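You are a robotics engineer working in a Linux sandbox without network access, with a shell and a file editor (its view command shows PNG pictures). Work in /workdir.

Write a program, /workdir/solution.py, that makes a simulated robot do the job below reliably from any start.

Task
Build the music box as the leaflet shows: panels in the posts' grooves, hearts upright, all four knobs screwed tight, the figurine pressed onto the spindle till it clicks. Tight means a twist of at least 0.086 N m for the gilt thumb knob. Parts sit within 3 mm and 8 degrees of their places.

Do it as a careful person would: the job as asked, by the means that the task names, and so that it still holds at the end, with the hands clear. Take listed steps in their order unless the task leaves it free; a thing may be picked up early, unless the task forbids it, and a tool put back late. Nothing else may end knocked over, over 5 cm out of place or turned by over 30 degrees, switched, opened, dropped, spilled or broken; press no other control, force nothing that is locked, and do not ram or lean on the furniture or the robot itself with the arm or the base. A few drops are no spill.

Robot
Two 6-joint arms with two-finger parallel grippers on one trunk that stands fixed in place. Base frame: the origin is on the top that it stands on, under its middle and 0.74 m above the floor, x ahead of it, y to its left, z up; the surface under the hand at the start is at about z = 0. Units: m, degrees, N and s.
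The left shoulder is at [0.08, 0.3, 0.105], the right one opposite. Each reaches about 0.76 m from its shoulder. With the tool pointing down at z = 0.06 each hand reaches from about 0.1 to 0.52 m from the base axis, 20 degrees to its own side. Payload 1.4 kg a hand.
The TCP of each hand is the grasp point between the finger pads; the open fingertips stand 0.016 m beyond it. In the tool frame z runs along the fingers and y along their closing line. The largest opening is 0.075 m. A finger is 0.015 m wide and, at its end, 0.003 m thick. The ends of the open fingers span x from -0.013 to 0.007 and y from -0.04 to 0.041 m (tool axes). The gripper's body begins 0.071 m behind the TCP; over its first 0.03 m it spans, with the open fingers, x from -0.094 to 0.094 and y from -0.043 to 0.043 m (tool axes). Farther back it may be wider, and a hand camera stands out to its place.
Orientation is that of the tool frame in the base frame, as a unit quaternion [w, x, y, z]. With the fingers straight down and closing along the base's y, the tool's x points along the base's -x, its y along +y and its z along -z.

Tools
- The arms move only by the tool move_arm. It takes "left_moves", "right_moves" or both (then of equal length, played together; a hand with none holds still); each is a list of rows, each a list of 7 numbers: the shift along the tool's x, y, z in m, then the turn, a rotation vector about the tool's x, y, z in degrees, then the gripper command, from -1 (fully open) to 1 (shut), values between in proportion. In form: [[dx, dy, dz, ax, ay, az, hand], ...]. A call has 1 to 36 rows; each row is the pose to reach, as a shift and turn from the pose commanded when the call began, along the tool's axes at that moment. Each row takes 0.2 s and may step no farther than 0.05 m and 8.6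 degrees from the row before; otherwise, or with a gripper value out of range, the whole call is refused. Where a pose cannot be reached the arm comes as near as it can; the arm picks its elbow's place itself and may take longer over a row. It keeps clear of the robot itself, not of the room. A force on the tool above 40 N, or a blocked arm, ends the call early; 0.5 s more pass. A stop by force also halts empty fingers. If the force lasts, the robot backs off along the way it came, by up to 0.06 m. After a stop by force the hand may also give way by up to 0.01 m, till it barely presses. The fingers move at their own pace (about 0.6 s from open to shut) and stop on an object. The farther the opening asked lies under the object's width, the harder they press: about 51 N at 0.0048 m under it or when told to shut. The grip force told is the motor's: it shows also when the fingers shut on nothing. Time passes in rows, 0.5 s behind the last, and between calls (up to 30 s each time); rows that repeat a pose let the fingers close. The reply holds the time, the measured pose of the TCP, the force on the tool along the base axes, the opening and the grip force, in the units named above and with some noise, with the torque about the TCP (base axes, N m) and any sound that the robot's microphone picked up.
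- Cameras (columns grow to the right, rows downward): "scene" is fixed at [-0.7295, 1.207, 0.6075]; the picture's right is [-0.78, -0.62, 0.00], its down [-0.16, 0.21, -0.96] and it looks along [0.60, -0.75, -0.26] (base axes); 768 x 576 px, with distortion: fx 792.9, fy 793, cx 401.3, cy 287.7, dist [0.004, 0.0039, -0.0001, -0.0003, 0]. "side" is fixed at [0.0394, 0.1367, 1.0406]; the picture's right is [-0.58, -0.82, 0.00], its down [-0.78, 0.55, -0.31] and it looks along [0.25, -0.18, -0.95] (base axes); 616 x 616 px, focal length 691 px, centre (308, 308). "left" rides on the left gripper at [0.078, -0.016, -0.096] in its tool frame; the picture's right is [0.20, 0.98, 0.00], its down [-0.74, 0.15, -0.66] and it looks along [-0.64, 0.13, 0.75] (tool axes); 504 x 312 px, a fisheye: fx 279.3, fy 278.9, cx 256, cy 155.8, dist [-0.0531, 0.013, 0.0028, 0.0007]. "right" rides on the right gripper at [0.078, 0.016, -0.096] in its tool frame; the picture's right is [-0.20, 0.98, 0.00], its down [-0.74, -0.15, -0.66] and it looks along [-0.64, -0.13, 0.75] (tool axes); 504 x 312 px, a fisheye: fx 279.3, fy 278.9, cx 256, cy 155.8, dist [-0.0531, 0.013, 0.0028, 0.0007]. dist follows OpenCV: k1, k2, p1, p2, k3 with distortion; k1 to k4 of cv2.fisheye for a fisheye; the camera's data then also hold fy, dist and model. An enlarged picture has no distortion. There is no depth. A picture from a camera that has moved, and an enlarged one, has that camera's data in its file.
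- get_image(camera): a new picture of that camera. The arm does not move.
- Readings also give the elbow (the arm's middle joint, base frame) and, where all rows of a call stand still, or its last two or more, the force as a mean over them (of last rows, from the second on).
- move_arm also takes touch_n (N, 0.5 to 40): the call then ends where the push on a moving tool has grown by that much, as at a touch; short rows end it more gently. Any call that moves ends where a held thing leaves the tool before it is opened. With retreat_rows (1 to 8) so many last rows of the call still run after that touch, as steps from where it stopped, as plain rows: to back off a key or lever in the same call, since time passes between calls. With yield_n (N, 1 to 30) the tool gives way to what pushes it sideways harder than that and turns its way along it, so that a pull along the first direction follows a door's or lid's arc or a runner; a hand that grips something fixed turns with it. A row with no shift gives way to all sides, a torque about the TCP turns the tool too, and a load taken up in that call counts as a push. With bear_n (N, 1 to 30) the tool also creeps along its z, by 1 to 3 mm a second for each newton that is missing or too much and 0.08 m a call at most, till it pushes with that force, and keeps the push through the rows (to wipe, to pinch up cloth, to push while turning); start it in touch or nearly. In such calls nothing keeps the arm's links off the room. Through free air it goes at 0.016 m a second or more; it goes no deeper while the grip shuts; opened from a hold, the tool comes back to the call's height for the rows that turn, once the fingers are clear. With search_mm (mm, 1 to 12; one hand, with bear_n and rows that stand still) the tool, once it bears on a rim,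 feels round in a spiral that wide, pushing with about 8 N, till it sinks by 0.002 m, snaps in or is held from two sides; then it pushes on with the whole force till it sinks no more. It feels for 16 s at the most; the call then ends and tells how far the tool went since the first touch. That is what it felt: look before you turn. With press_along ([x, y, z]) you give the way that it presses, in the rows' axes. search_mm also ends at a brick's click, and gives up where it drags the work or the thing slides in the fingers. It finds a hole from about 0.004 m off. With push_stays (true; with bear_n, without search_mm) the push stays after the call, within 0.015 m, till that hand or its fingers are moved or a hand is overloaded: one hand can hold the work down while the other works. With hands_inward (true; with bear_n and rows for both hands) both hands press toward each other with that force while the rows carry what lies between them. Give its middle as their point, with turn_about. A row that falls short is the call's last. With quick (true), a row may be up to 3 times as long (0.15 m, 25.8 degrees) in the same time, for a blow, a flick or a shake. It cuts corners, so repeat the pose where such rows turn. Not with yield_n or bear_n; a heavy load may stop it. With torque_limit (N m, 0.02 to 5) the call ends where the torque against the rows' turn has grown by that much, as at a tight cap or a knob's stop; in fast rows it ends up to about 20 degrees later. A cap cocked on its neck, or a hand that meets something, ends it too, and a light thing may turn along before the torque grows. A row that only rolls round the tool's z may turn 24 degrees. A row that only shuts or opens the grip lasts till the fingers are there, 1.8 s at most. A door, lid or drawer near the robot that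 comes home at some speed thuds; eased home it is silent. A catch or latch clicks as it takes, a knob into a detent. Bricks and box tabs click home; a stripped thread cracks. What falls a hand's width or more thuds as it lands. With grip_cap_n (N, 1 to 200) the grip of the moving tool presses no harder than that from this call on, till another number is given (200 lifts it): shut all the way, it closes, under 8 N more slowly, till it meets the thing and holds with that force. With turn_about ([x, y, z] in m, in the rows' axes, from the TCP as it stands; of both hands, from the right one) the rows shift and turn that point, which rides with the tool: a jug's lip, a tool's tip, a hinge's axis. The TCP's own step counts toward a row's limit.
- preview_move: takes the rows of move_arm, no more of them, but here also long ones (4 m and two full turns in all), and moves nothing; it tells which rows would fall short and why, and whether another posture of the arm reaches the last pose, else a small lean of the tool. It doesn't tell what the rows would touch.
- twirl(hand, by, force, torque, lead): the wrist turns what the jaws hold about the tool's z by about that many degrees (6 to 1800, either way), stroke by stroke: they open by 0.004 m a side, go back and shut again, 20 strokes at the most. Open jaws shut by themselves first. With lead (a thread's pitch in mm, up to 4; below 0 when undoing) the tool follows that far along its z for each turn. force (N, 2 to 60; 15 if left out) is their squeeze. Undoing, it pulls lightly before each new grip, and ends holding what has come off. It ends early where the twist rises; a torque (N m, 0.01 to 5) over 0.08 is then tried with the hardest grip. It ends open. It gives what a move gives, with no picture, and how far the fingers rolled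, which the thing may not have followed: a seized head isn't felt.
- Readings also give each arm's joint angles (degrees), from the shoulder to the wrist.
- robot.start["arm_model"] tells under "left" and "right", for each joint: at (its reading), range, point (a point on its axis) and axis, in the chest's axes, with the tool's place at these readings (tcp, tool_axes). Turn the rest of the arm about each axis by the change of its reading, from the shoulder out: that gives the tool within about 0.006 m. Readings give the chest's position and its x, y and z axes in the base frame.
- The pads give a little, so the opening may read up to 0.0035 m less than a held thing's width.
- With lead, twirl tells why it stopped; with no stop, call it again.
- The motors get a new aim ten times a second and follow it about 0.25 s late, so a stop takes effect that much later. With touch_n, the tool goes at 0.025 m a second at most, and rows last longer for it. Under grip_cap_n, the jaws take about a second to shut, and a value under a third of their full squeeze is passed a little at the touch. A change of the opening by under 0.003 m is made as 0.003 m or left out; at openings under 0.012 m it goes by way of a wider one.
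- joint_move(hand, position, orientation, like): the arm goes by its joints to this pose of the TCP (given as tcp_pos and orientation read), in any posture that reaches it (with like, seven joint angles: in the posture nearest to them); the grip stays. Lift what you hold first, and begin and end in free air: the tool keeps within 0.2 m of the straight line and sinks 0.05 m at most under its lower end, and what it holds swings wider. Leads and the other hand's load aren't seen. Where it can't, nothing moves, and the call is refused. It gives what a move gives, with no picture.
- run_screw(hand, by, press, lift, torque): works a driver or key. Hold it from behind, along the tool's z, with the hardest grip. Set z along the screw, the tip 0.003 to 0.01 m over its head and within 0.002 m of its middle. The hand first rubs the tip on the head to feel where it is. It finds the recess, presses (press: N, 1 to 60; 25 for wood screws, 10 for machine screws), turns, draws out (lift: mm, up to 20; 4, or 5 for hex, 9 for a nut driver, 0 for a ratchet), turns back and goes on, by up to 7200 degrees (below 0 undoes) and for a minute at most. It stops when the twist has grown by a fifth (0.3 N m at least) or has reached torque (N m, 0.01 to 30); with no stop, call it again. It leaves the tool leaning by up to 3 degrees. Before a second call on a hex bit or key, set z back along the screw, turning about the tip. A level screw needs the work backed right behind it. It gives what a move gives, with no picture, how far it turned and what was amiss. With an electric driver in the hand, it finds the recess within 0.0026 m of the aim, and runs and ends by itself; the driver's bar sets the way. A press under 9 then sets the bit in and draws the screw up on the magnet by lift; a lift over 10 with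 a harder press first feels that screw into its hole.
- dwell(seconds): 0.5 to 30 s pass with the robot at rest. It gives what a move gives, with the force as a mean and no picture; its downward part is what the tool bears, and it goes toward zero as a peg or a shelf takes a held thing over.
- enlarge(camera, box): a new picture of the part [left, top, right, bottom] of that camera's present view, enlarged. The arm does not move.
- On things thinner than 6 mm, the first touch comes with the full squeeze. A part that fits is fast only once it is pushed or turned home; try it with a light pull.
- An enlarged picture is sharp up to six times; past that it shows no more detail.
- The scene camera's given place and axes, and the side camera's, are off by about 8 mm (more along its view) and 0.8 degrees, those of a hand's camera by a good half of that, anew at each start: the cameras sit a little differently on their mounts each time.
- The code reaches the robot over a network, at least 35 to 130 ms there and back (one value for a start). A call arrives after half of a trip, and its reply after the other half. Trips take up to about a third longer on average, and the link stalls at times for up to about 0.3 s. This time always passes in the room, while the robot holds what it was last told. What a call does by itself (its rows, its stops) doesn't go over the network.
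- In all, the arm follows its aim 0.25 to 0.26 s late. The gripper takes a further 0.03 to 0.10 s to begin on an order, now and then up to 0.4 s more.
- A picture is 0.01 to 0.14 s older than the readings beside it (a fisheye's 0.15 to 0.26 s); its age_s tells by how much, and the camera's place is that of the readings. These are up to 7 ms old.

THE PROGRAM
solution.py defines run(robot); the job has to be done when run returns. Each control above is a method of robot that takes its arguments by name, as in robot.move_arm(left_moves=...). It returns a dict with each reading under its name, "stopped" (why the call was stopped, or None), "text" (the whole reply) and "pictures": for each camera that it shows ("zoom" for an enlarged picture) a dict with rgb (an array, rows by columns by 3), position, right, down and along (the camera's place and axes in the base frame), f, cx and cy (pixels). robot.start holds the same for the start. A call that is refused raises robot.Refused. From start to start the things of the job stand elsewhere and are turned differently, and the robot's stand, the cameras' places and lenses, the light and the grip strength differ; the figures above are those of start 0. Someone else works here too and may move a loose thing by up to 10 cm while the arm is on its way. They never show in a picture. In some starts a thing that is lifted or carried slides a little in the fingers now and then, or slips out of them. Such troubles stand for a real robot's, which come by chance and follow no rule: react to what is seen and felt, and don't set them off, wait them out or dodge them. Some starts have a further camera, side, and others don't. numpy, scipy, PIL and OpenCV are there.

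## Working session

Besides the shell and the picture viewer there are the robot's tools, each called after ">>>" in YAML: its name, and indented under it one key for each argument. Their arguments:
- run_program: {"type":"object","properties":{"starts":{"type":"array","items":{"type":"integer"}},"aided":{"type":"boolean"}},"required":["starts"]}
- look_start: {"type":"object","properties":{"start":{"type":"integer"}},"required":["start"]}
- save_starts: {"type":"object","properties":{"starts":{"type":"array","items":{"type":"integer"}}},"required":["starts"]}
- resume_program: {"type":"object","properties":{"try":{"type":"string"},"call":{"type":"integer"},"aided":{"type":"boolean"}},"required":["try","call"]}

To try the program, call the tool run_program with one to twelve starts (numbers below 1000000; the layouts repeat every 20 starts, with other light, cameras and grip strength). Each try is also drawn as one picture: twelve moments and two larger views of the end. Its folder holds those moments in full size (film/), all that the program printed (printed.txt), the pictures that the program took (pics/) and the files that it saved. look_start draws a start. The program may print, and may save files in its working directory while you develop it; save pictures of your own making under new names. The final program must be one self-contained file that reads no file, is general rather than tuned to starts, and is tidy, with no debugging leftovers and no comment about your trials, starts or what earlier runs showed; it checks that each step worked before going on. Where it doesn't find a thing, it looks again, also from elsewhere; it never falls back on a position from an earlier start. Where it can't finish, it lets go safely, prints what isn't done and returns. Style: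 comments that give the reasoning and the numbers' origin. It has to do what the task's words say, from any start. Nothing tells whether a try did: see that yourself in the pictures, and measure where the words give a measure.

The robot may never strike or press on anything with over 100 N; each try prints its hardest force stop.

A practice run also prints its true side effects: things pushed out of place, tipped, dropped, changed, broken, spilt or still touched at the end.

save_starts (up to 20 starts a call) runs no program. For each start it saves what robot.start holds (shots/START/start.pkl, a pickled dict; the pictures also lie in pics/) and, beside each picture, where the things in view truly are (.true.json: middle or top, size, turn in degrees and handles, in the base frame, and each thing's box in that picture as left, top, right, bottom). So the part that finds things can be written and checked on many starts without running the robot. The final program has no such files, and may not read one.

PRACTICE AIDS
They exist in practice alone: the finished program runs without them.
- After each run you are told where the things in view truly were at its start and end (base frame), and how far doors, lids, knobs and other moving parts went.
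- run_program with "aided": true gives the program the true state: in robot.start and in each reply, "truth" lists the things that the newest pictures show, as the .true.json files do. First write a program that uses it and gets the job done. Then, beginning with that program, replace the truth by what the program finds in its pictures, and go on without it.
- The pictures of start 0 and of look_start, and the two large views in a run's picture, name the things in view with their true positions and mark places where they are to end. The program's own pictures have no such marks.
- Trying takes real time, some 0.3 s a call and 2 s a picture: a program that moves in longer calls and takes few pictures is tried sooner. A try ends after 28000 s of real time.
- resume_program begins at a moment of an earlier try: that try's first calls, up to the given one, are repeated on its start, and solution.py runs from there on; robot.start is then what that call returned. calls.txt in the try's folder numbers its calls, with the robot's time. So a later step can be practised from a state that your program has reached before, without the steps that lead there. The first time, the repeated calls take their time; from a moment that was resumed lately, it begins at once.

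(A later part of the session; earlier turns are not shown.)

```bash
cd /workdir; cat src/h_cell.py src/i_plan.py
```

```text
# ---------------------------------------------------------------------------------------------
# The work cell: both arms, what is known to stand where, and moves that keep clear of it.

PARKED = np.array([-30, -15, 90, 75, 90, 0]) * DEG  # drawn in and turned to its own side
TRUNK = (0.065, 0.065), (0.052, 0.12), (0.034, 1)  # radius and top of its steps, with the robot's own margin
JOINT_SPEED = np.array([30, 25, 30, 40, 40, 60]) * DEG
NEEDED = {DECK: 1, MOVEMENT: 1, LONG_PANEL: 2, SHORT_PANEL: 2, FIGURINE: 1, POST: 4, KNOB: 4}


# Panels are sought in their stands first; a bare one has been dropped.
FAMILIES = [list(IN_STAND.values()), [DECK], [MOVEMENT], [FIGURINE], [POST], [KNOB], list(IN_STAND)]
BARE = {in_stand: kind for kind, in_stand in IN_STAND.items()}


class Part:
    def __init__(self, kind, T):
        self.kind, self.T, self.seat = BARE.get(kind, kind), T, None
        self.stand = T if kind in BARE else None
        self.taken_from, self.setbacks = T, 0

    @property
    def middle(self):
        return apply(self.T, self.kind.shape.middle[None])[0]


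class Cell:
    def __init__(self, robot):
        self.robot = robot
        self.rng = np.random.default_rng(0)
        self.arms = [Arm(robot, name) for name in ('right', 'left')]
        self.parts, self.stands, self.eyes = [], [], []
        self.plinth = pose()
        self.surveyed = False

    def things(self, without=()):
        held = [arm.held[0] for arm in self.arms if arm.held]
        stands = self.stands + [p.stand for p in self.parts if p.stand is not None]
        return ([(PLINTH, self.plinth)] + [(STAND, T) for T in stands]
                + [(p.kind.shape, p.T) for p in self.parts if p not in held and p not in without])

    def floor(self):
        """What a part may lie on."""
        heights = ground(np.stack(np.meshgrid(MAP_X, MAP_Y, indexing='ij'), -1))
        return Room(heights.astype(np.float32), self.things())

    def room(self, arm, without=(), near=None, other_at=None):
        """The room for one arm. Cloths lie beyond the board's ends; they are disregarded right
        round a part that has to be fetched from there."""
        x, y = MAP_X[:, None], MAP_Y[None]
        heights = np.where((abs(x) < MAT_HALF[0]) & (abs(y) < MAT_HALF[1]), MAT_Z, 0)
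        if not self.surveyed:
            heights = np.maximum(heights, 0.095)  # no part is taller
        cloth = 0.115 * (abs(y) > MAT_HALF[1] + 0.03) * (x < 1)
        if near is not None:
            cloth = cloth * (np.hypot(x - near[0], y - near[1]) > 0.2)
        leaflet = np.clip((x - LEAFLET_FOOT + 0.006) * np.tan(60 * DEG), 0, 0.28) * (abs(y) < LEAFLET_HALF + 0.005)
        heights = np.maximum(np.maximum(heights, cloth), leaflet)
        other = self.arms[arm is self.arms[0]]
        joints = [f[:3, 3] for f in other.frames(other.link if other_at is None else other_at)]
        trunk = np.mean([each.x[:3] - each.foot[:3, 3] for each in self.arms], 0)
        columns = [(trunk, *step) for step in TRUNK] + [(p, 0.06, 1) for p in joints]
        for (cx, cy, _), radius, top in columns + [(arm.x[:3], 0.055, 1), (joints[6], 0.11, 1)]:
            heights = np.maximum(heights, top * (np.hypot(x - cx, y - cy) < radius))
        return Room(heights.astype(np.float32), self.things(without))

    def outline(self, arm):
        """Points on the hand and on what it holds, in the tool's frame."""
        points = hand_points(round(max(arm.width, arm.opening) / MM))
        if arm.held:
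            part, grip = arm.held
            shape = part.kind.shape
            points = np.vstack([points, apply(inv(grip), np.vstack([shape.corners[::3], shape.skin[:150]]))])
        return points

    def travel(self, arm, goals, room):
        """Takes an arm to the first of these postures that it has a way to."""
        arm.regain_aim()
        for goal in goals:
            way = route(arm, goal, room, self.outline(arm), self.rng)
            if way:
                way = np.array([arm.link, *way])
                times = np.r_[0, np.cumsum((abs(np.diff(way, axis=0)) / JOINT_SPEED).max(1) + 1e-6)]
                rows = np.transpose([np.interp(eased_shares(times[-1]) * times[-1], times, q) for q in way.T])
                arm.bias /= 2
                return arm.go(rows, learn=0)
        raise Trouble(f'the {arm.name} arm finds no way')

    def park(self, arm):
        if abs(arm.link - PARKED).max() > 8 * DEG:
            self.travel(arm, [PARKED], self.room(arm, near=arm.tool()[:3, 3]))

    def use(self, arm):
        """Makes way for one arm by parking the other."""
        self.park(self.arms[arm is self.arms[0]])
        return arm

    def nearer_arm(self, point):
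        return min(self.arms, key=lambda arm: norm(point[:2] - arm.x[:2]))

    def go_and_look(self, arm, point, distance, avoid=(), steep=55 * DEG):
        """Takes a camera to where it sees a point well, and gives a wide picture."""
        self.use(arm)
        room = self.room(arm)
        for factor in (1, 1.2, 1.4):
            sights = viewpoints(arm, point, factor * distance, room, self.outline(arm), self.rng, avoid, steep)
            if sights:
                break
        self.travel(arm, sights, self.room(arm, near=arm.tool()[:3, 3]))
        return arm.look()

    # ----- finding

    def survey(self):
        """Wide pictures of the board and the table round it, from other places than last time.
        They also calibrate the arms."""
        views = []
        for arm in self.arms:
            for x, y in ((0, 0.3), (0.08, 0.42), (-0.1, 0.4), (-0.12, 0.2), (0.08, 0.22), (-0.17, 0.04), (0.05, 0.06)):
                point = np.array([x, -arm.side * y, MAT_Z])
                with contextlib.suppress(Trouble):
                    views.append(self.go_and_look(arm, point, 0.25, self.eyes[-28:], 62 * DEG))
                    self.eyes.append(views[-1].eye)
        return views

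    def inspect(self, point, radius, sides=2):
        """Close pictures of a place, from different sides."""
        arm, views = self.nearer_arm(point), []
        for _ in range(sides):
            self.go_and_look(arm, point, 0.17, [view.eye for view in views])
            views.append(arm.look(point, radius))
        return views

    def missing(self, kind):
        kind = BARE.get(kind, kind)
        return NEEDED[kind] - sum(part.kind is kind for part in self.parts)

    def take_in(self, views, around=(0, 0), radius=1.0):
        """Adds the missing parts that the views show. A faint one is looked at closely."""
        for family in FAMILIES:
            count = sum(map(self.missing, family))
            if not count:
                continue
            for score, T, kind in search(family, count, views, self.things(), self.floor(), self.rng, around, radius):
                middle = apply(T, kind.shape.middle[None])[0]
                DEV.log('found', kind.name, '%.2f' % score, middle / MM)  # DEV
                if score < SURE:
                    close = self.inspect(middle, 2 * kind.shape.radius + 0.02)
                    again = (*best_fit(kind, T, showing(close + views, middle, self.things()), 2), kind)
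                    afresh = search(family, 1, close, self.things(), self.floor(), self.rng, middle, 0.04)
                    score, T, kind = max([again, *afresh], key=lambda result: result[0])
                    DEV.log('  closely %.2f' % score)  # DEV
                if score > LIKELY and self.missing(kind):
                    self.parts.append(Part(kind, T))

    def find_in(self, seat, T):
        """Looks whether a part is in a seat's guide, near the pose T, at whatever height."""
        kind, T = seat.kind, seat.nearest(self.plinth, T)
        T = T @ kind.twins[int(T[2, 2] < 0)]
        middle, entry = apply(T, kind.shape.middle[None])[0], seat.entry - T[2, 3]
        views = showing(self.inspect(middle + entry / 2 * EZ, kind.shape.radius + 0.04), middle, self.things())
        fits = [confirm(kind, moved(T, rise * EZ) @ turn, views, in_axes(np.eye(3), (1, 1, 2), (3, 3, 8)))
                for rise in (0, 3 * MM, 6 * MM, max(entry - 10 * MM, 0), entry)
                for turn in spin(2, np.array([0, 22, -22, 45] if kind is POST else [0]) * DEG)]
        score, T = max(fits, key=lambda result: result[0])
        DEV.log('find_in %.2f' % score, T[:3, 3] / MM)  # DEV
        if score > LIKELY:
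            self.parts.append(Part(kind, T))

    def find_again(self, part, seats):
        """Forgets a part's pose and seeks it: in a seat that it was over, round where it was, then everywhere."""
        point = np.r_[part.middle[:2], MAT_Z]
        self.parts.remove(part)
        for seat in seats:
            if norm(seat.poses[0][:2, 3] - point[:2]) < 0.02:
                self.find_in(seat, part.T)
                if not self.missing(part.kind):
                    return
        views = []
        for count, distance in ((2, 0.22), (3, 0.3)):
            for _ in range(count):
                with contextlib.suppress(Trouble):
                    views.append(self.go_and_look(self.nearer_arm(point), point, distance, [v.eye for v in views], 62 * DEG))
            # What slips early in a lift drops back to where it was, perhaps into its stand's slot.
            score, T = best_fit(part.kind, part.taken_from, showing(views, part.taken_from[:3, 3], self.things()), 3)
            if score > SURE:
                self.parts.append(Part(part.kind, T))
            self.take_in(views, point, distance * 0.7)
            if not self.missing(part.kind):
                return
        self.take_in(views + self.survey())

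    def loose(self, kind):
        """The parts of a kind that are still to be built in; seeks them if none is known."""
        if all(part.seat for part in self.parts if part.kind is kind):
            self.take_in(self.survey())
        return [part for part in self.parts if part.kind is kind and not part.seat]

    def fit_plinth(self, views, doubt):
        things = self.things()[1:]
        seen = [(view, [fingers_in(view), *things, *view.carried]) for view in views]
        return fit(PLINTH, self.plinth, seen, np.diag((doubt * np.array([1, 1, 0.3, 2, 2, 8])) ** 2))[0]

    def take_stock(self):
        views = []
        for arm in self.arms:
            arm.regain_aim()
            views.append(arm.look())
            self.eyes.append(views[-1].eye)
        for _ in range(2):
            views += self.survey()
            self.take_in(views)
            if not any(map(self.missing, NEEDED)):
                break
        self.surveyed = True
        self.plinth = self.fit_plinth([view for view, _ in showing(views, FLOOR * MM * EZ, [], 6)], 1 * MM)
        DEV.log('plinth', gap(pose(), self.plinth) / spread(MM, DEG))  # DEV

# ---------------------------------------------------------------------------------------------
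# Which hand takes a part, and how. Where no one grip suits both where the part lies and where it
# belongs, it is put down on the board in between: stood up, turned, or passed to the other hand.

RISE = 30 * MM  # the hand comes down on a part, and leaves it, straight over this height
JAW_GAP = {True: 2 * MM, False: 6 * MM}  # each jaw's distance from the part, in the box and outside
GRAZE = 0.5 * MM  # the least room under the hand
REGRIP = 4.0  # the cost of putting a part down; a lean of 45 degrees costs 1


class Seat:
    """A part's place in the box. `entry` is the height at which its guide takes it."""

    def __init__(self, kind, place, yaws, entry):
        self.kind, self.entry, self.part = kind, entry * MM, None
        self.poses = (spin(2, np.array(yaws) * DEG, np.array(place) * MM)[:, None] @ kind.twins).reshape(-1, 4, 4)
        # The part is lined up this high over its place: a panel above the rods that flank its way.
        self.rise = ((ROD_TOP + 7 if kind in IN_STAND else entry + 12) - place[2]) * MM

    def may_hold(self, part):
        """Whether this seat's thread or snap may have taken the part, which then must not be lifted."""
        off = part.T[:3, 3] - self.poses[0][:3, 3]
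        return self.kind is part.kind in (KNOB, FIGURINE) and norm(off[:2]) < 4 * MM and part.T[2, 3] < self.entry - 1 * MM

    def nearest(self, plinth, T):
        """The right pose that is turned least from T."""
        poses = plinth @ self.poses
        return poses[norm(gap(poses, T)[:, 3:]).argmin()]


def grip_costs(arm, places, grips, rise, least, most=55 * DEG, swing=np.inf):
    """Per place and grip: the cost of the tool's lean and of joints near their ends, and the cost
    `swing` where the hand cannot rise straight up from there."""
    leans = np.arccos(np.clip(-places[:, 2, :3] @ grips[:, :3, 2].T, -1, 1))
    level = abs(places[:, 2, :3] @ grips[:, :3, 1].T) < np.sin(25 * DEG)
    p, g = np.nonzero(level & (leans < most))
    cost = np.full(leans.shape, np.inf)
    for k in range(0, len(p), 50000):
        i, j = p[k:k + 50000], g[k:k + 50000]
        T = places[i] @ grips[j]
        solve = arm.solve if len(p) < 20000 else arm.solve_roughly
        there, above = slack(solve(T)), slack(solve(moved(T, rise * EZ)), PASSING_ELBOW)
        cost[i, j] = ((leans[i, j] / (45 * DEG)) ** 2 + np.clip(1 - np.minimum(there, above) / (15 * DEG), 0, 1)
                      + np.where(there > least, 0, np.inf) + np.where(above > least, 0, swing))
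    return cost


def crowding(cost, place, grips, openings, room, wary=None):
    """Adds to one place's grip costs for want of room round the hand."""
    for opening in set(openings):
        mine = np.flatnonzero(np.isfinite(cost) & (openings == opening))
        T, points = place @ grips[mine], hand_points(round(opening / MM))
        cost[mine] += np.where(room.clearance(apply(T, points), CLOSE).min(1, initial=1) < GRAZE, np.inf, 0)
        if wary:
            cost[mine] += 0.1 * (wary.clearance(apply(T, points), 6 * MM) < 0).sum(1).clip(0, 9)


def ways_to_rest(part):
    """Pairs of orientations in which a part is let go and in which it then rests. Near the board the
    hand cannot lean far enough to turn a low part by a right angle. But the knob and the figurine
    topple only at 30 degrees or more, so from 15 they drop onto their bases."""
    kind, up = part.kind, part.T[2, :3]
    pairs = [(twin, twin) for twin in kind.twins[:1 + (kind is POST)]]
    if up[2] < 0.9 and kind is KNOB:
        pairs = spin(1, np.array([(15, 0), (90, 90), (105, 90)]) * DEG)
    elif up[2] < 0.9 and kind is FIGURINE:
        pairs = [(pose(rot(-16 * DEG * unit(np.cross(EZ, up)))), pose()), [kind.nearest_rest(part.T)] * 2]
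    elif abs(up[2]) < 0.9:
        pairs.append([kind.nearest_rest(part.T)] * 2)
        if kind in IN_STAND:
            pairs += [[spin(1, side * 90 * DEG)] * 2 for side in (1, -1)]
    return np.array([[kind.grounded(T) for T in pair] for pair in pairs])


def resting_places(part, room, rng):
    """Poses on free spots of the board: those in which to let go, and those in which the part rests."""
    radius = part.kind.shape.radius
    spots = np.c_[rng.uniform(-1, 1, (600, 2)) * (MAT_HALF - radius - 10 * MM), np.full(600, MAT_Z + 1e-4)]
    free = spots[room.clearance(spots, round(radius + 0.012, 3)) > 0]
    chosen = []
    for spot in sorted(free, key=lambda spot: room.clearance(spot, 0.07) < 0):
        if all(norm(spot - other) > 0.05 for other in chosen):
            chosen.append(spot)
    places = [spin(2, every(15) * DEG, spot)[:, None] @ pair for pair in ways_to_rest(part) for spot in chosen[:24]]
    return np.reshape(places, (-1, 2, 4, 4)).swapaxes(0, 1)


def costs_on_board(arms, places, grips, widths):
    """Per place on the board, arm and grip: the cost, where the hand keeps clear of the board."""
    cost = np.stack([grip_costs(arm, places, grips, RISE, 7 * DEG) for arm in arms], 1)
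    for rest in np.unique(places[:, 2].round(5), axis=0):
        low = [(apply(G, hand_points(round(w / MM))) @ rest[:3]).min() + rest[3] < MAT_Z + GRAZE
               for G, w in zip(grips, widths)]
        cost[np.ix_(abs(places[:, 2] - rest).max(1) < 1e-4, [0, 1], low)] = np.inf
    return cost.astype(np.float32)


def plan(cell, part, seats, holder=None):
    """The next step on a part's cheapest way to one of the seats: the arm, the grip and its
    width, the pose to put the part in, and the seat if it is one."""
    kind, arms = part.kind, cell.arms
    grips, widths, extra = kind.grips, kind.widths, kind.costs
    if holder:
        grips, widths, extra = np.r_[grips, [holder.held[1]]], np.r_[widths, holder.gripped], np.r_[extra, 0]
    least = (1 if holder else 3) * DEG
    rooms = [cell.room(arm, [part], part.middle, PARKED) for arm in arms]
    wary = [cell.room(arm, [part], None, PARKED) for arm in arms]

    def costs_at(place, rise, in_box):
        limits = (42 * DEG, np.inf) if in_box else (55 * DEG, REGRIP + 1)
        cost = np.array([grip_costs(arm, place[None], grips, rise, least, *limits)[0] for arm in arms])
        for a in range(2):
            crowding(cost[a], place, grips, widths + 2 * JAW_GAP[in_box], rooms[a], wary[a])
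        return cost

    goals = [(cell.plinth @ T, seat) for seat in seats for T in seat.poses]
    put = np.array([2 * costs_at(T, max(seat.rise, RISE), True) + extra for T, seat in goals])
    if kind is KNOB:
        # It must also be turned through a stroke from there: 90 degrees at least, better 180.
        for turn, most in ((45, np.inf), (90, np.inf), (135, 0.3), (180, 0.3)):
            put += np.minimum([0.2 * costs_at(T @ spin(2, -turn * DEG), 0, True) for T, _ in goals], most)
    # A round part may be thought of as turned any way about its axis.
    lies = part.T @ spin(2, every(15) * DEG) if kind.round and not holder else [part.T]
    if holder:
        takes = np.full((1,) + put.shape[1:], np.inf)
        takes[0, arms.index(holder), -1] = 0
    elif seats[0].may_hold(part):
        takes = np.zeros((1,) + put.shape[1:])
    else:
        takes = np.array([costs_at(T, RISE, False) for T in lies])
    take = takes.min(0)

    def step(onward):
        k, a, g = np.unravel_index((onward + take).argmin(), onward.shape)
        return onward[k, a, g] + take[a, g], k, a, g

    total, k, a, g = step(put)
    goal = goals[k]
    # A panel topples easily on the board, so it is put there only if there is no other way.
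    worth_trying = total > (100 if kind in IN_STAND else REGRIP + 2) and not seats[0].may_hold(part)
    places, rests = resting_places(part, rooms[0], cell.rng) if worth_trying else ([], [])
    if len(places):
        cost = costs_on_board(arms, places, grips, widths)
        again = costs_on_board(arms, rests, grips, widths) if abs(places - rests).max() > 0 else cost.copy()
        again[..., len(kind.grips):] = np.inf
        checked = set()
        for _ in range(80):
            # Backwards from the seats: the least cost onward from each place, by up to three regrips.
            in_hand, chain = [put.min(0)], []
            for _ in range(3):
                lying_there = (again + in_hand[-1]).min((1, 2)) + REGRIP
                in_hand.append(np.minimum(in_hand[0], (cost + lying_there[:, None, None]).min(0)))
                chain.append(lying_there)
            best, p, b, h = step(cost + lying_there[:, None, None])
            used, at = [p], p
            for level in (2, 1):
                c, i = np.unravel_index((again[at] + in_hand[level]).argmin(), take.shape)
                if in_hand[level][c, i] < in_hand[0][c, i]:
                    at = (cost[:, c, i] + chain[level - 1]).argmin()
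                    used.append(at)
            if best >= total:
                break
            if checked >= set(used):
                total, a, g, goal = best, b, h, (places[p], None)
                break
            # The room round a place is only checked once a plan uses it.
            for p, c in itertools.product(set(used) - checked, range(2)):
                checked.add(p)
                for costs, T in ((cost, places[p]), (again, rests[p])):
                    crowding(costs[p, c], T, grips, widths + 2 * JAW_GAP[False], rooms[c], wary[c])
    if not np.isfinite(total):
        raise (Trouble if holder else Lost)(f'no grip on the {kind.name} leads to its place')
    part.T = lies[takes[:, a, g].argmin()]
    DEV.log('== plan', kind.name, arms[a].name, '%.1f' % total, 'seat' if goal[1] else 'regrip', 'lean %.0f > %.0f' % tuple(angle_between((P @ grips[g])[:3, 2], -EZ) / DEG for P in (part.T, goal[0])), 't=%d' % max(arm.reply['t'] for arm in arms))  # DEV
    return arms[a], grips[g], widths[g], *goal
```

```bash
cd /workdir; cat src/j_hand.py
```

```text
# ---------------------------------------------------------------------------------------------
# Handling one part with one arm.

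HOVER = 3 * MM
THREAD_PITCH = 0.8 * MM  # M5
# The pads slip on a knob at about 0.005 N m for each newton of the cap on the grip. A stop on torque
# is good to about 0.06 N m, so a limit of 0.16 proves the 0.086 N m that count as tight.
LIGHT_GRIP, FIRM_GRIP, TWIST = 20, 35, 0.16


class Handling:
    def __init__(self, cell, arm, part):
        self.cell, self.arm, self.part, self.kind = cell, cell.use(arm), part, part.kind
        self.shape = part.kind.shape

    def look(self, margin=8 * MM):
        """A close picture of the part, with the things that may hide it there."""
        view = self.arm.look(self.part.middle, self.shape.radius + margin)
        near = [(shape, T) for shape, T in self.cell.things([self.part])
                if norm(apply(T, shape.middle[None])[0] - self.part.middle) < shape.radius + 0.12]
        return [(view, [fingers_in(view), *near])]

    def move(self, T, speed, **options):
        self.arm.go(self.arm.line(T, speed), **options)

    def raised(self, T, height):
        """The tool pose T lifted by the height: straight up as far as the arm reaches, then swung
        up by the shoulder."""
        arm = self.arm
        heights = np.linspace(0, height, 20)
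        q = arm.solve(moved(T, heights[:, None] * EZ))
        k = np.argmin(np.r_[True, slack(q[1:], PASSING_ELBOW) > 2 * DEG, False]) - 1
        return arm.tool(swung(q[k], height - heights[k]))

    def over(self, T):
        """The pose above T at which the fingertips are clear of the part's top."""
        top = apply(self.part.T, self.shape.corners)[:, 2].max()
        return self.raised(T, max(RISE, top + 22 * MM - T[2, 3]))

    def widest(self, T, width):
        """The opening for a tool at T that leaves the most room both inside and outside the jaws."""
        room = self.cell.room(self.arm, [self.part], self.part.middle)
        for jaw_gap in np.array([14, 11, 8, 6, 4, 3, 2]) * MM:
            opening = min(width + 2 * jaw_gap, FULL_OPENING)
            if room.clearance(apply(T, hand_points(round(opening / MM))), min(jaw_gap, 6 * MM)).min() > 0:
                break
        return opening

    def spot(self):
        """Measures the loose part from where the hand is."""
        part = self.part
        score, T = best_fit(self.kind, part.T, self.look(25 * MM), 2.5, turned=False)
        DEV.log('spot', self.kind.name, '%.2f' % score, gap(part.T, T) / spread(MM, DEG))  # DEV
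        if score < (DOUBTFUL if norm(T[:3, 3] - part.T[:3, 3]) < 2.5 * MM else LIKELY):
            raise Lost(f'the {self.kind.name} is not seen where it was')
        part.T = T

    def pick(self, grip, width):
        """Takes the part, unless it turns out to lie so differently that it needs a new plan."""
        arm, part = self.arm, self.part
        arm.opening = self.widest(part.T @ grip, width)
        self.cell.travel(arm, [arm.solve(self.over(part.T @ grip))], self.cell.room(arm, near=part.middle))
        before = part.T
        self.spot()
        if self.kind.round:
            part.T = nudged(before, np.r_[part.T[:3, 3] - before[:3, 3], np.cross(before[:3, 2], part.T[:3, 2])])
        change = gap(before, part.T)
        if norm(change[3:]) < 12 * DEG and norm(change[:3]) < 8 * MM:
            part.taken_from = part.T
            self.grasp(grip, width)
            if part.stand is not None:
                self.cell.stands.append(part.stand)
                part.stand = None
            self.lift()

    def lift(self):
        """Straight up: clear of the board, or in the box clear of the rods."""
        T = self.arm.tool()
        in_box = (abs(T[:2, 3]) < (0.07, 0.08)).all()
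        lowest = apply(T, self.cell.outline(self.arm))[:, 2].min()
        self.move(self.raised(T, max(RISE, in_box * (SPINDLE_TOP * MM + 6 * MM - lowest))), 0.05)

    def grasp(self, grip, width):
        """Comes straight down on the part and closes the jaws."""
        arm, part, opening = self.arm, self.part, self.arm.opening
        T = part.T @ grip
        arm.settle(self.raised(T, arm.tool()[2, 3] - T[2, 3]), 16 * MM * EZ, (opening - width) / 8, 3 * DEG, 5 * MM, tries=4)
        self.move(T, 0.04)
        arm.settle(T, 8 * MM * EZ, 1.2 * MM, 2 * DEG, 1.5 * MM, tries=3)
        if self.kind in IN_STAND and width > 4 * MM:  # for so thin an edge the fingertips go down onto the board
            self.move(moved(T, -2.5 * MM * EZ), 0.01, learn=0)
        arm.fingers(0)
        DEV.log('closed', '%.1f of %.1f' % (arm.width / MM, width / MM), arm.reply[arm.name + '_gripper_force'])  # DEV
        if abs(arm.width - width) > min(5 * MM, 0.8 * width):
            self.let_go(opening)
            raise Lost(f'the fingers missed the {self.kind.name}')
        # The jaws have centred the part and squared it to their faces; it still stands at its height.
        tool = arm.tool()
        slip = gap(inv(tool) @ part.T, inv(grip))
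        held = nudged(inv(tool) @ part.T, slip * (0, 1, 0, 1, 0, 1))
        arm.held, arm.gripped = (part, inv(held)), arm.width
        part.T = tool @ held
        covariance = np.linalg.inv(np.linalg.inv(in_axes(tool, (1.5, 1, 1.5), (1, 2, 1.5)))
                                   + np.diag([0, 0, (0.3 * MM) ** -2, 0, 0, 0]))
        self.feel(covariance)

    def feel(self, covariance=None):
        """Measures how the part lies in the hand. It can slide only along the jaws' faces."""
        arm, part = self.arm, self.part
        if not arm.holds():
            raise Lost(f'the {self.kind.name} slipped out')
        part.T = arm.tool() @ inv(arm.held[1])
        views = self.look()
        tool = views[0][0].tool
        expected = tool @ inv(arm.held[1])
        if covariance is None:
            covariance = in_axes(tool, (0.8, 0.2, 0.8), (0.4, 2, 0.4))
        score, T = confirm(self.kind, expected, views, covariance, 3 * MM)
        if score < SURE:
            down = unit(tool[2, :3] * (-1, 0, -1))
            slid = [tool @ spin(1, angle, 10 * MM * EZ + slide * down) @ pose(p=-10 * MM * EZ) @ inv(arm.held[1])
                    for angle in every(15, 45) * DEG for slide in (0, 5 * MM, 10 * MM)]
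            others = [confirm(self.kind, T, views, in_axes(tool, (3, 0.2, 3), (0.4, 8, 0.4)), 4 * MM) for T in slid]
            score, T = max([(score + 0.08, T), *others], key=lambda result: result[0])
            DEV.log('wide', '%.2f' % max(s for s, _ in others))  # DEV
        change = gap(inv(tool) @ expected, inv(tool) @ T)
        DEV.log('feel %.2f' % score, change / spread(MM, DEG))  # DEV
        arm.held, part.T = (part, inv(T) @ tool), T
        if norm(change[:3]) > 5 * MM or norm(change[3:]) > 7 * DEG:
            raise Trouble(f'the {self.kind.name} has shifted in the fingers')

    def let_go(self, opening):
        """Opens the jaws and leaves straight up."""
        arm = self.arm
        if arm.held:
            self.part.T = arm.tool() @ inv(arm.held[1])
        arm.relax()
        arm.fingers(opening)
        arm.held = None
        self.move(self.over(arm.tool()), 0.06)

    def bring(self, T, height):
        """Carries the part to this height above the pose T."""
        arm = self.arm
        self.cell.travel(arm, [arm.solve(self.raised(T @ arm.held[1], height))],
                         self.cell.room(arm, near=self.part.middle))

    def put_down(self, T):
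        arm = self.arm
        self.bring(T, RISE)
        self.feel()
        hover = moved(T, HOVER * EZ) @ arm.held[1]
        self.move(hover, 0.04)
        if self.kind in IN_STAND:  # on its end it topples at 3 degrees
            arm.settle(hover, np.zeros(3), 3 * MM, 0.5 * DEG, 1.5 * MM, tries=5)
        self.move(moved(T, -1.5 * MM * EZ) @ arm.held[1], 0.012, learn=0)
        self.let_go(self.widest(arm.tool(), arm.gripped + 1 * MM))
        # A part that was let go at a tilt drops flat about its lowest point.
        flat, corners = laid_flat(self.kind, self.part.T), apply(self.part.T, self.shape.corners)
        self.part.T = moved(flat, (corners - apply(flat, self.shape.corners))[corners[:, 2].argmin()] * (1, 1, 0))

    def put_aside(self):
        """Puts the part down on any free spot that suits the present grip."""
        places = resting_places(self.part, self.cell.room(self.arm), self.cell.rng)[0]
        cost = grip_costs(self.arm, places, self.arm.held[1][None], RISE, 3 * DEG)[:, 0]
        if not np.isfinite(cost).any():
            raise Trouble(f'there is no place to put the {self.kind.name} down')
        self.put_down(places[cost.argmin()])

    # ----- fitting a part in

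    def height(self):
        return (self.arm.tool() @ inv(self.arm.held[1]))[2, 3]

    def wiggle(self, q, radius):
        """Rows about the posture q that lead the part's foot over a figure of loops and twist it
        to and fro. The moving joints lose their friction, so chamfers can guide the part."""
        arm = self.arm
        frames = arm.frames(q)
        J = jacobian(arm.side, frames, apply(frames[6], inv(arm.held[1])[None, :3, 3])[0])
        phases = np.arange(1, 17)[:, None] / 16 * 2 * np.pi * (2, 3, 1)
        wrist = np.sin(phases) * radius * (1, 1, 0.5 / self.shape.radius) @ np.linalg.inv(J[3:, [0, 1, 5]])
        rows = np.tile(q, (len(wrist), 1))
        rows[:, 3:] += wrist
        rows[:, 1] -= wrist @ J[3:, 2] / J[1, 2]  # the shoulder keeps the height
        return rows

    def push(self, rows):
        stopped = self.arm.follow(rows, rest=1, learn=0)
        if stopped:
            raise Trouble(f'the {self.kind.name} is blocked: {stopped}')

    def engage(self, T, entry, depth):
        """Lowers the part, aimed at the pose T, till it is that deep in its guide."""
        arm = self.arm
        point = inv(arm.held[1])[:3, 3]
        touch = arm.solve(moved(T, (entry - T[2, 3]) * EZ) @ arm.held[1])
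        # The shoulder is about level with the box, so it alone lowers the tool almost straight,
        # while friction holds the other joints where they were set.
        frames = arm.frames(touch)
        per_metre = np.eye(6)[1] / jacobian(arm.side, frames, apply(frames[6], point[None])[0])[1, 2]
        hover = arm.tool(touch + HOVER * per_metre)
        arm.settle(self.raised(hover, arm.tool()[2, 3] - hover[2, 3]), point, 1.5 * MM, 2 * DEG, 3 * MM, tries=3)
        self.move(hover, 0.03)
        if not arm.settle(hover, point, 0.45 * MM):
            arm.bias = np.zeros(6)  # what it learnt while it was held back would mislead it
        # The arm gives about 0.5 N for each millimetre that it is kept from going.
        pressed = arm.link + (entry - 6 * MM - self.height()) * per_metre
        self.push(np.linspace(arm.link, pressed, 5)[1:])
        for radius in (1.5 * MM, 2.5 * MM, 4 * MM, None):
            DEV.log('engage: sank %.1f' % ((entry - self.height()) / MM), 'off', arm.miss(T @ arm.held[1], point)[[0, 1, 3, 4, 5]] / spread(MM, DEG)[1:], arm.force)  # DEV
            # Far off its aim or well above the entry, it has met something else than its guide.
            if norm(arm.miss(T @ arm.held[1], point)[:2]) > 6 * MM or self.height() > entry + 4 * MM:
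                break
            if self.height() < entry - depth:
                return True
            if radius:
                self.push(self.wiggle(pressed, radius))
        return False

    def sink(self, T):
        """Slides the part down its guide to the pose T, in steps too short to build up force.
        Where it catches on a step, it is wiggled under a light push."""
        arm, stuck = self.arm, 0
        while stuck < 5:
            before = self.height() - T[2, 3]
            step = min(6 * MM if stuck else 14 * MM, before + 4 * MM)
            rows = arm.line(moved(T, (before - step) * EZ) @ arm.held[1], 0.025)
            self.push(np.vstack([rows, self.wiggle(rows[-1], (0.3 + 1.2 * stuck) * MM)]) if stuck else rows)
            left = self.height() - T[2, 3]
            DEV.log('sink: %d left %.1f' % (stuck, left / MM), arm.force)  # DEV
            if left < 0.7 * MM:
                return True
            stuck = 0 if before - left > 0.5 * step + 0.5 * MM else stuck + 1
        return False

    def aim(self, seat, view):
        """The pose for the part, from where the picture shows the things that guide it."""
        cell, hiding = self.cell, [fingers_in(view), *view.carried]
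        cell.plinth = cell.fit_plinth([view], 0.3 * MM)
        DEV.log('plinth', gap(pose(), cell.plinth) / spread(MM, DEG))  # DEV
        T = seat.nearest(cell.plinth, self.part.T)
        if self.kind in IN_STAND:
            posts = sorted((p for p in cell.parts if p.kind is POST and p.seat), key=lambda p: norm(p.middle - T[:3, 3]))[:2]
            grooves = []
            for post in posts:
                post.T = fit(POST.shape, post.seat.nearest(cell.plinth, post.T), [(view, hiding + cell.things([post]))],
                             in_axes(np.eye(3), (0.4, 0.4, 0.05), (0.2, 0.2, 1.5)), 1.5 * MM)[0]
                both = apply(post.T, np.array([[5.5, 0, 25], [0, 5.5, 25]]) * MM)
                grooves.append(apply(inv(T), both)[norm(both - T[:3, 3]).argmin()])
            (x0, y0, _), (x1, y1, _) = grooves
            DEV.log('grooves', np.array(grooves)[:, :2].ravel() / MM)  # DEV
            T = T @ spin(2, (y1 - y0) / (x1 - x0), ((x0 + x1) / 2, (y0 + y1) / 2, 0))
        return T

    def set_in(self, seat, depth):
        """Brings the part over its seat and into its guide. Gives the pose that it was aimed at."""
        arm = self.arm
        for _ in range(6):
            self.feel()
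            T = self.aim(seat, arm.look())
            if self.engage(T, seat.entry, depth):
                return T
            self.move(self.raised(T @ arm.held[1], seat.rise), 0.03)
        raise Trouble(f'the {self.kind.name} does not go in')

    def seen_at(self, T, views, starts):
        """Measures the released part near its pose T. Its guide fixes it sideways, so one picture
        tells its height."""
        fits = [confirm(self.kind, start, views, in_axes(np.eye(3), (0.5, 0.5, 2), (1, 1, 6)), 2.5 * MM) for start in starts]
        score, found = max(fits, key=lambda result: result[0])
        DEV.log('seen %.2f' % score, gap(T, found) / spread(MM, DEG))  # DEV
        return found if score > DOUBTFUL else None

    def is_seated(self, T, felt):
        """Looks whether the released part sits at T: from where the hand is, and from another side
        too unless the arm felt it go home and the first look agrees."""
        part, views = self.part, self.look(25 * MM)
        turns = spin(2, np.array([0, 15, -15, 30, -30, 45] if self.kind is POST else [0]) * DEG)
        starts = [moved(T, rise * EZ) @ turn for turn in turns for rise in (0, 3 * MM, part.T[2, 3] - T[2, 3])]

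        def home(found):
            rises = (apply(found, self.shape.corners) - apply(T, self.shape.corners))[:, 2]
            return rises.mean() < 1.3 * MM and rises.max() < 2 * MM and (self.kind.round or abs(gap(T, found)[5]) < 5 * DEG)

        found = self.seen_at(T, views, starts[:3]) if felt else None
        if found is None or not home(found):
            self.cell.go_and_look(self.arm, part.middle, 0.17, [views[0][0].eye], 45 * DEG)
            found = self.seen_at(T, views + self.look(25 * MM), starts)
        if found is None:
            raise Lost(f'the {self.kind.name} is not seen in its place')
        part.T = found
        if self.kind in FINE_MARKS and abs(gap(T, found)[5]) > 60 * DEG:
            raise Trouble(f'the {self.kind.name} is in the wrong way round')
        return home(found)

    def insert(self, T, seat):
        arm, part = self.arm, self.part
        if T[2, 2] < 0:  # a post may go in either way up, but heights are those of a part's foot
            flip = self.kind.twins[1]
            T, part.T, arm.held = T @ flip, part.T @ flip, (part, inv(flip) @ arm.held[1])
        self.bring(T, seat.rise)
        arm.heard = ''
        T = self.set_in(seat, {KNOB: 2 * MM, FIGURINE: 1.5 * MM}.get(self.kind, 2.5 * MM))
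        self.drive_home(T, seat, arm.held[1], arm.gripped)

    def drive_home(self, T, seat, grip, width):
        """Takes a part that is in its guide down to the pose T, lets go and checks it."""
        arm, part = self.arm, self.part
        for _ in range(3):
            if not arm.held:
                if self.kind in (KNOB, FIGURINE):
                    part.T = pose(T[:3, :3], part.T[:3, 3])
                arm.opening = self.widest(part.T @ grip, width + 1 * MM)
                self.cell.travel(arm, [arm.solve(self.over(part.T @ grip))], self.cell.room(arm, near=part.middle))
                self.grasp(grip, width)
            felt = {KNOB: self.screw, FIGURINE: self.press}.get(self.kind, self.sink)(T)
            self.let_go(self.widest(arm.tool(), width + 1 * MM))
            # A knob's twist and the figurine's click cannot be seen; they must have been felt.
            if self.is_seated(T, felt) and (felt or self.kind not in (KNOB, FIGURINE)):
                part.seat, seat.part = seat, part
                return
        raise Trouble(f'the {self.kind.name} does not go home')

    # ----- the knobs and the figurine

    def stroke(self, T, start, end, speed, **options):
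        """Turns the hand about the knob's axis, from one angle to another from the pose T."""
        arm = self.arm
        angles = start + (end - start) * eased_shares(abs(end - start) / speed)
        return arm.follow(arm.solve(T @ spin(2, angles) @ arm.held[1]), learn=0, **options)

    def screw(self, T):
        """Runs the knob down with a light grip, which slips once it bears, then tightens it.
        Tells whether the twist was felt."""
        arm, part = self.arm, self.part
        angles = np.arange(-240, 241, 2) * DEG
        blocked = angles[(slack(arm.solve(T @ spin(2, angles) @ arm.held[1])) < 5 * DEG) & (abs(angles) > 3 * DEG)]
        first, last = blocked[blocked > 0].min(), blocked[blocked < 0].max()
        DEV.log('span', first / DEG, last / DEG, 'height', self.height() / MM)  # DEV
        # The first stroke starts the thread. It is slow, and pushes with about 1.5 N.
        if self.stroke(moved(T, (self.height() - T[2, 3] - 3 * MM) * EZ), 0, last, 40 * DEG):
            raise Trouble('the knob is blocked')
        arm.held = part, KNOB.grips[norm(gap(KNOB.grips, arm.held[1])[:, 3:]).argmin()]
        at, level = last, moved(T, 1.5 * MM * EZ)

        def regrip(angle, cap):
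            arm.fingers(34 * MM, cap)
            self.stroke(level, at, angle, 90 * DEG, quick=True)
            arm.settle(level @ spin(2, angle) @ arm.held[1], 11 * MM * EZ, 2 * MM, 3 * DEG, 2 * MM, tries=3)
            arm.fingers(0, cap)
            if not arm.holds():
                raise Lost('the knob has come off its rod')

        high = 5 * MM
        for _ in range(4):
            for _ in range(int(np.ceil(high / THREAD_PITCH * 2 * np.pi / (first - last)))):
                regrip(first, LIGHT_GRIP)
                self.stroke(moved(level, -2.5 * MM * EZ), first, last, 80 * DEG, quick=True)
            arm.fingers(44 * MM, LIGHT_GRIP)
            part.T = moved(T, 2 * MM * EZ)
            found = self.seen_at(T, self.look(), [moved(T, rise * EZ) for rise in (0, 2.5 * MM, 5 * MM)])
            if found is None:
                raise Lost('the knob is not seen on its rod')
            high = found[2, 3] - T[2, 3]
            if high < 0.9 * MM:
                break
        else:
            return False
        middle = (first + last) / 2
        for _ in range(8):
            regrip(middle + 50 * DEG, HARDEST)
            stopped = self.stroke(T, middle + 50 * DEG, middle - 50 * DEG, 30 * DEG, torque_limit=TWIST)
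            at = gap(T, arm.tool() @ inv(arm.held[1]))[5]
            at = middle + (at - middle + np.pi) % (2 * np.pi) - np.pi
            DEV.log('tighten', (middle + 50 * DEG - at) / DEG, stopped, arm.reply[arm.name + '_ft_torque'])  # DEV
            if stopped and 'torque' in stopped:
                # After such a stop the arm may pull back a little. A last stroke, with a grip that
                # slips at the same twist, makes sure that the knob is left tight.
                regrip(middle + 20 * DEG, FIRM_GRIP)
                self.stroke(T, middle + 20 * DEG, middle - 20 * DEG, 25 * DEG)
                DEV.log('last', arm.reply[arm.name + '_ft_torque'], arm.reply[arm.name + '_gripper_force'])  # DEV
                arm.fingers(34 * MM)
                return True
        return False

    def bear_down(self, T, forces):
        """Pushes the part down, harder and harder, and tells whether it has clicked. Each joint
        leads by just its share of the force, so that the push stays straight."""
        arm = self.arm
        for force in forces:
            if 'snap' in arm.heard or 'click' in arm.heard:
                break
            frames = arm.frames(arm.link)
            J = jacobian(arm.side, frames, apply(frames[6], inv(arm.held[1])[None, :3, 3])[0])
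            upright = arm.solve(moved(T, (self.height() - T[2, 3]) * EZ) @ arm.held[1])
            aim = upright + arm.lead(upright, -np.sign(J[:, 2]) * (0, 1, 1, 0, 0, 0)) - force * J[:, 2] / STIFFNESS
            if arm.send([*np.linspace(arm.aim, aim, 5)[1:], aim, aim]):
                break
            DEV.log('press', force, 'left %.1f' % ((self.height() - T[2, 3]) / MM), arm.force, arm.miss(T @ arm.held[1], inv(arm.held[1])[:3, 3]) / spread(MM, DEG))  # DEV
        return 'snap' in arm.heard or 'click' in arm.heard

    def press(self, T):
        """Presses the figurine onto its spindle. The pads slide on its base at about 20 N; for more
        than that, the fingertips stand on the base's rim, on both sides of the skirt."""
        arm, part = self.arm, self.part
        if self.bear_down(T, (5, 9, 13, 16, 19)):
            return True
        part.T = moved(T, 1.5 * MM * EZ)
        arm.relax()
        arm.fingers(52 * MM)
        grip = moved(FIGURINE.grips[norm(gap(FIGURINE.grips, arm.held[1])[:, 3:]).argmin()], 11 * MM * EZ)
        arm.held = part, grip
        self.move(part.T @ grip, 0.03)
        arm.settle(part.T @ grip, 16 * MM * EZ, 1 * MM, 2 * DEG, tries=3)
        arm.fingers(0, LIGHT_GRIP / 2)
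        arm.gripped = arm.width
        DEV.log('skirt', arm.width / MM)  # DEV
        # No snap takes more than about 25 N; one that is silent under 32 N was home already.
        return self.bear_down(T, (10, 16, 21, 25, 29, 33)) or arm.force[2] > 30
```

```bash
cd /workdir; cat src/k_job.py src/z_dev.py; cat build.py; ls dev
```

```text
def seats_in_order():
    """The leaflet's steps. A post's grooves face its neighbours; the movement's dark block is on the right."""
    corners = list(zip(RODS, (180, 90, 0, 270)))
    return [[Seat(MOVEMENT, (0, 0, FLOOR), [-90], PIN_TOP)],
            [Seat(POST, (*at, POST_FOOT), [yaw], ROD_TOP) for at, yaw in corners],
            [Seat(LONG_PANEL, (x, 0, FLOOR), [90], DECK_FOOT) for x in (36, -36)],
            [Seat(SHORT_PANEL, (0, y, FLOOR), [0], DECK_FOOT) for y in (48, -48)],
            [Seat(DECK, (0, 0, DECK_FOOT), [90], SPINDLE_TOP)],
            [Seat(KNOB, (*at, DECK_FOOT + 5), every(15), ROD_TOP) for at in RODS],
            [Seat(FIGURINE, (0, 0, DECK_FOOT + 16.5), [90, -90], SPINDLE_TOP)]]


class Job:
    def __init__(self, robot):
        self.cell, self.steps = Cell(robot), seats_in_order()
        self.part = self.busy = None  # the part in work, and its handling while an arm is at it
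        self.troubles = Trouble, robot.Refused, np.linalg.LinAlgError

    def begun(self, part):
        return [seat for seats in self.steps for seat in seats if seat.may_hold(part)]

    def advance(self, seats):
        """Takes one part a step nearer to one of these seats."""
        cell = self.cell
        if not self.busy:
            parts = cell.loose(seats[0].kind)
            if not parts:
                raise Trouble(f'no {seats[0].kind.name} is to be found')
            self.part = part = min(parts, key=lambda part: (not self.begun(part), part.setbacks))
            part.setbacks += 1
            arm, grip, width, T, seat = plan(cell, part, self.begun(part) or seats)
            self.busy = Handling(cell, arm, part)
            if self.begun(part):
                self.busy.drive_home(T, seat, grip, width)
            else:
                self.busy.pick(grip, width)
            part.setbacks -= 1
        if self.busy.arm.held:
            *_, T, seat = plan(cell, self.part, seats, self.busy.arm)
            if seat:
                self.busy.insert(T, seat)
            else:
                self.busy.put_down(T)
        self.busy = None

    def recover(self, trouble, seats):
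        """Gets the hand clear, and seeks its part if that has been lost."""
        handling, part, lost = self.busy, self.part, isinstance(trouble, Lost)
        if handling:
            arm = handling.arm
            arm.relax()
            if arm.held:
                part.T = arm.tool() @ inv(arm.held[1])
                lost = lost or not arm.holds()
                if lost or self.begun(part):
                    arm.held = None
                    arm.fingers(min(arm.gripped + 10 * MM, FULL_OPENING))
            self.busy = handling if arm.held else None
            with contextlib.suppress(Trouble):
                handling.lift()
        if lost:
            self.cell.find_again(part, seats)

    def fill(self, seats):
        """One step of the leaflet."""
        failures = 0
        for _ in range(12 + 8 * len(seats)):
            free = [seat for seat in seats if not seat.part]
            if not free or failures > 5 + len(seats):
                break
            DEV.save(self.cell, self.steps) if not self.busy else None  # DEV
            try:
                self.advance(free)
            except self.troubles as trouble:
                print('Setback:', trouble)
                DEV.log('!! trouble', repr(trouble))  # DEV
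                failures += 1
                with contextlib.suppress(*self.troubles):
                    self.recover(trouble, free)
        return all(seat.part for seat in seats)

    def finish(self):
        """Puts down what is still held and draws both arms in."""
        for arm in self.cell.arms:
            with contextlib.suppress(*self.troubles):
                if arm.held:
                    Handling(self.cell, arm, arm.held[0]).put_aside()
            with contextlib.suppress(*self.troubles):
                self.cell.park(arm)


def run(robot):
    DEV.on, robot = True, Counted(robot)  # DEV
    job = Job(robot)
    with contextlib.suppress(*job.troubles):
        job.cell.take_stock()
    # A later step would shut in what an earlier one has left undone, so the job ends there.
    done = all(job.fill(seats) for seats in job.steps)
    job.finish()
    undone = [seat.kind.name for seats in job.steps for seat in seats if not seat.part]
    print('The music box is built.' if done else 'Not built in: ' + ', '.join(undone))
import pickle, time  # DEV
np.set_printoptions(precision=1, suppress=True, linewidth=200)  # DEV
class Dev:  # DEV
    views = []  # DEV
    on = False  # DEV
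    def saw(self, view, expected):  # DEV
        d = gap(expected, view.T)  # DEV
        view.n = len(self.views)  # DEV
        self.views.append(dict(f=view.f, cx=view.centre[0] + .5, cy=view.centre[1] + .5, T=view.T, tool=view.tool, width=view.width, hand=view.hand.name, located=view.information is not None, link=view.hand.link.copy(), x=view.hand.x.copy(), mount=view.hand.camera_on_tool(), surprise=d, board=view.board_colour, held=[(view.hand.held[0].kind.name, T) for s, T in view.carried]))  # DEV
        if self.on: pickle.dump(self.views, open('views.pkl', 'wb'))  # DEV
    def log(self, *a):  # DEV
        if self.on: print('[%d]' % (len(self.views) - 1), *a, file=open('log.txt', 'a'))  # DEV
DEV = Dev()  # DEV
def _lead(arm, way, path):  # DEV
    if DEV.on: print(arm.name, int(bool(arm.held)), *['%.2f' % v for v in np.r_[way, (arm.aim - arm.motor) / DEG, arm.motor / DEG, (path[-1] - path[-2]) / DEG, arm.bias / DEG, arm.lead(arm.link, way) / DEG]], file=open('lead.txt', 'a'))  # DEV
DEV.lead = _lead  # DEV
class Counted:  # DEV
    def __init__(self, robot, n=0): self.r, self.n, self.start, self.Refused = robot, n, robot.start, robot.Refused  # DEV
    def __getattr__(self, name):  # DEV
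        def call(**k):  # DEV
            out = getattr(self.r, name)(**k); self.n += 1; return out  # DEV
        return call  # DEV
def _save(c, groups):  # DEV
    seats = [s for g in groups for s in g]  # DEV
    d = dict(arms=[{k: v for k, v in a.__dict__.items() if k not in ('robot', 'held')} for a in c.arms], parts=[(p.kind.name, p.T, seats.index(p.seat) if p.seat else None, p.stand) for p in c.parts], held=[a.held and (c.parts.index(a.held[0]), a.held[1]) for a in c.arms], stands=c.stands, plinth=c.plinth, start=c.robot.start)  # DEV
    pickle.dump(d, open('state%d.pkl' % c.robot.n, 'wb')); DEV.log('state', c.robot.n)  # DEV
def _load(robot, groups, run, n):  # DEV
    d = pickle.load(open('/workdir/runs/%s/state%d.pkl' % (run, n), 'rb')); robot = Counted(robot, n); robot.start = d['start']  # DEV
    c = Cell(robot); c.stands, c.plinth, c.surveyed = d['stands'], d['plinth'], True; seats = [s for g in groups for s in g]  # DEV
    for name, T, s, *st in d['parts']:  # DEV
        p = Part({k.name: k for k in NEEDED}[name], T); c.parts.append(p); p.stand = st[0] if st else None  # DEV
        if s is not None: p.seat = seats[s]; seats[s].part = p  # DEV
    for a, e, h in zip(c.arms, d['arms'], d['held']): a.__dict__.update(e); a.heard = ''; a.held = h and (c.parts[h[0]], h[1])  # DEV
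    return c  # DEV
DEV.save, DEV.load = _save, _load  # DEV
import glob,sys,re
final=len(sys.argv)>1 and sys.argv[1]=='final'
src=''.join(open(f).read() for f in sorted(glob.glob('/workdir/src/*.py')))
if final:
    src=''.join(l for l in src.splitlines(True) if not l.rstrip().endswith('# DEV'))
    open('/workdir/solution.py','w').write(src.rstrip()+'\n')
else:
    open('/workdir/dev/lib.py','w').write(src)
    extra=''.join(open(f).read() for f in sys.argv[1:])
    open('/workdir/solution.py','w').write(src+'\n'+extra)
__pycache__
att.py
both.sh
c1.py
c2.py
col.pkl
d105.py
d106.py
ed.py
f1.py
f2.py
f3.py
f4.py
fs.py
g.py
g1.py
g2.py
g3.py
g4.py
k.py
lay.py
ld.py
lib.py
m1.py
m2.py
m3.py
p1.py
p2.py
plot.py
poses1.pkl
poses10.pkl
poses12.pkl
poses16.pkl
poses3.pkl
poses4.pkl
poses5.pkl
poses6.pkl
prof.pkl
prof2.pkl
rs.sh
sim.py
sm.sh
st.py
t.py
t1.py
t10.py
t11.py
t12.py
t2.py
t3.py
t4.py
t5.py
t6.py
t7.py
t8.py
t9.py
true.pkl
vs.py
x1.py
x10.py
x11.py
x2.py
x20.py
x21.py
x22.py
x3.py
x4.py
x5.py
x6.py
x7.py
x8.py
x9.py
xh.py
xr.py
xs.pkl
```

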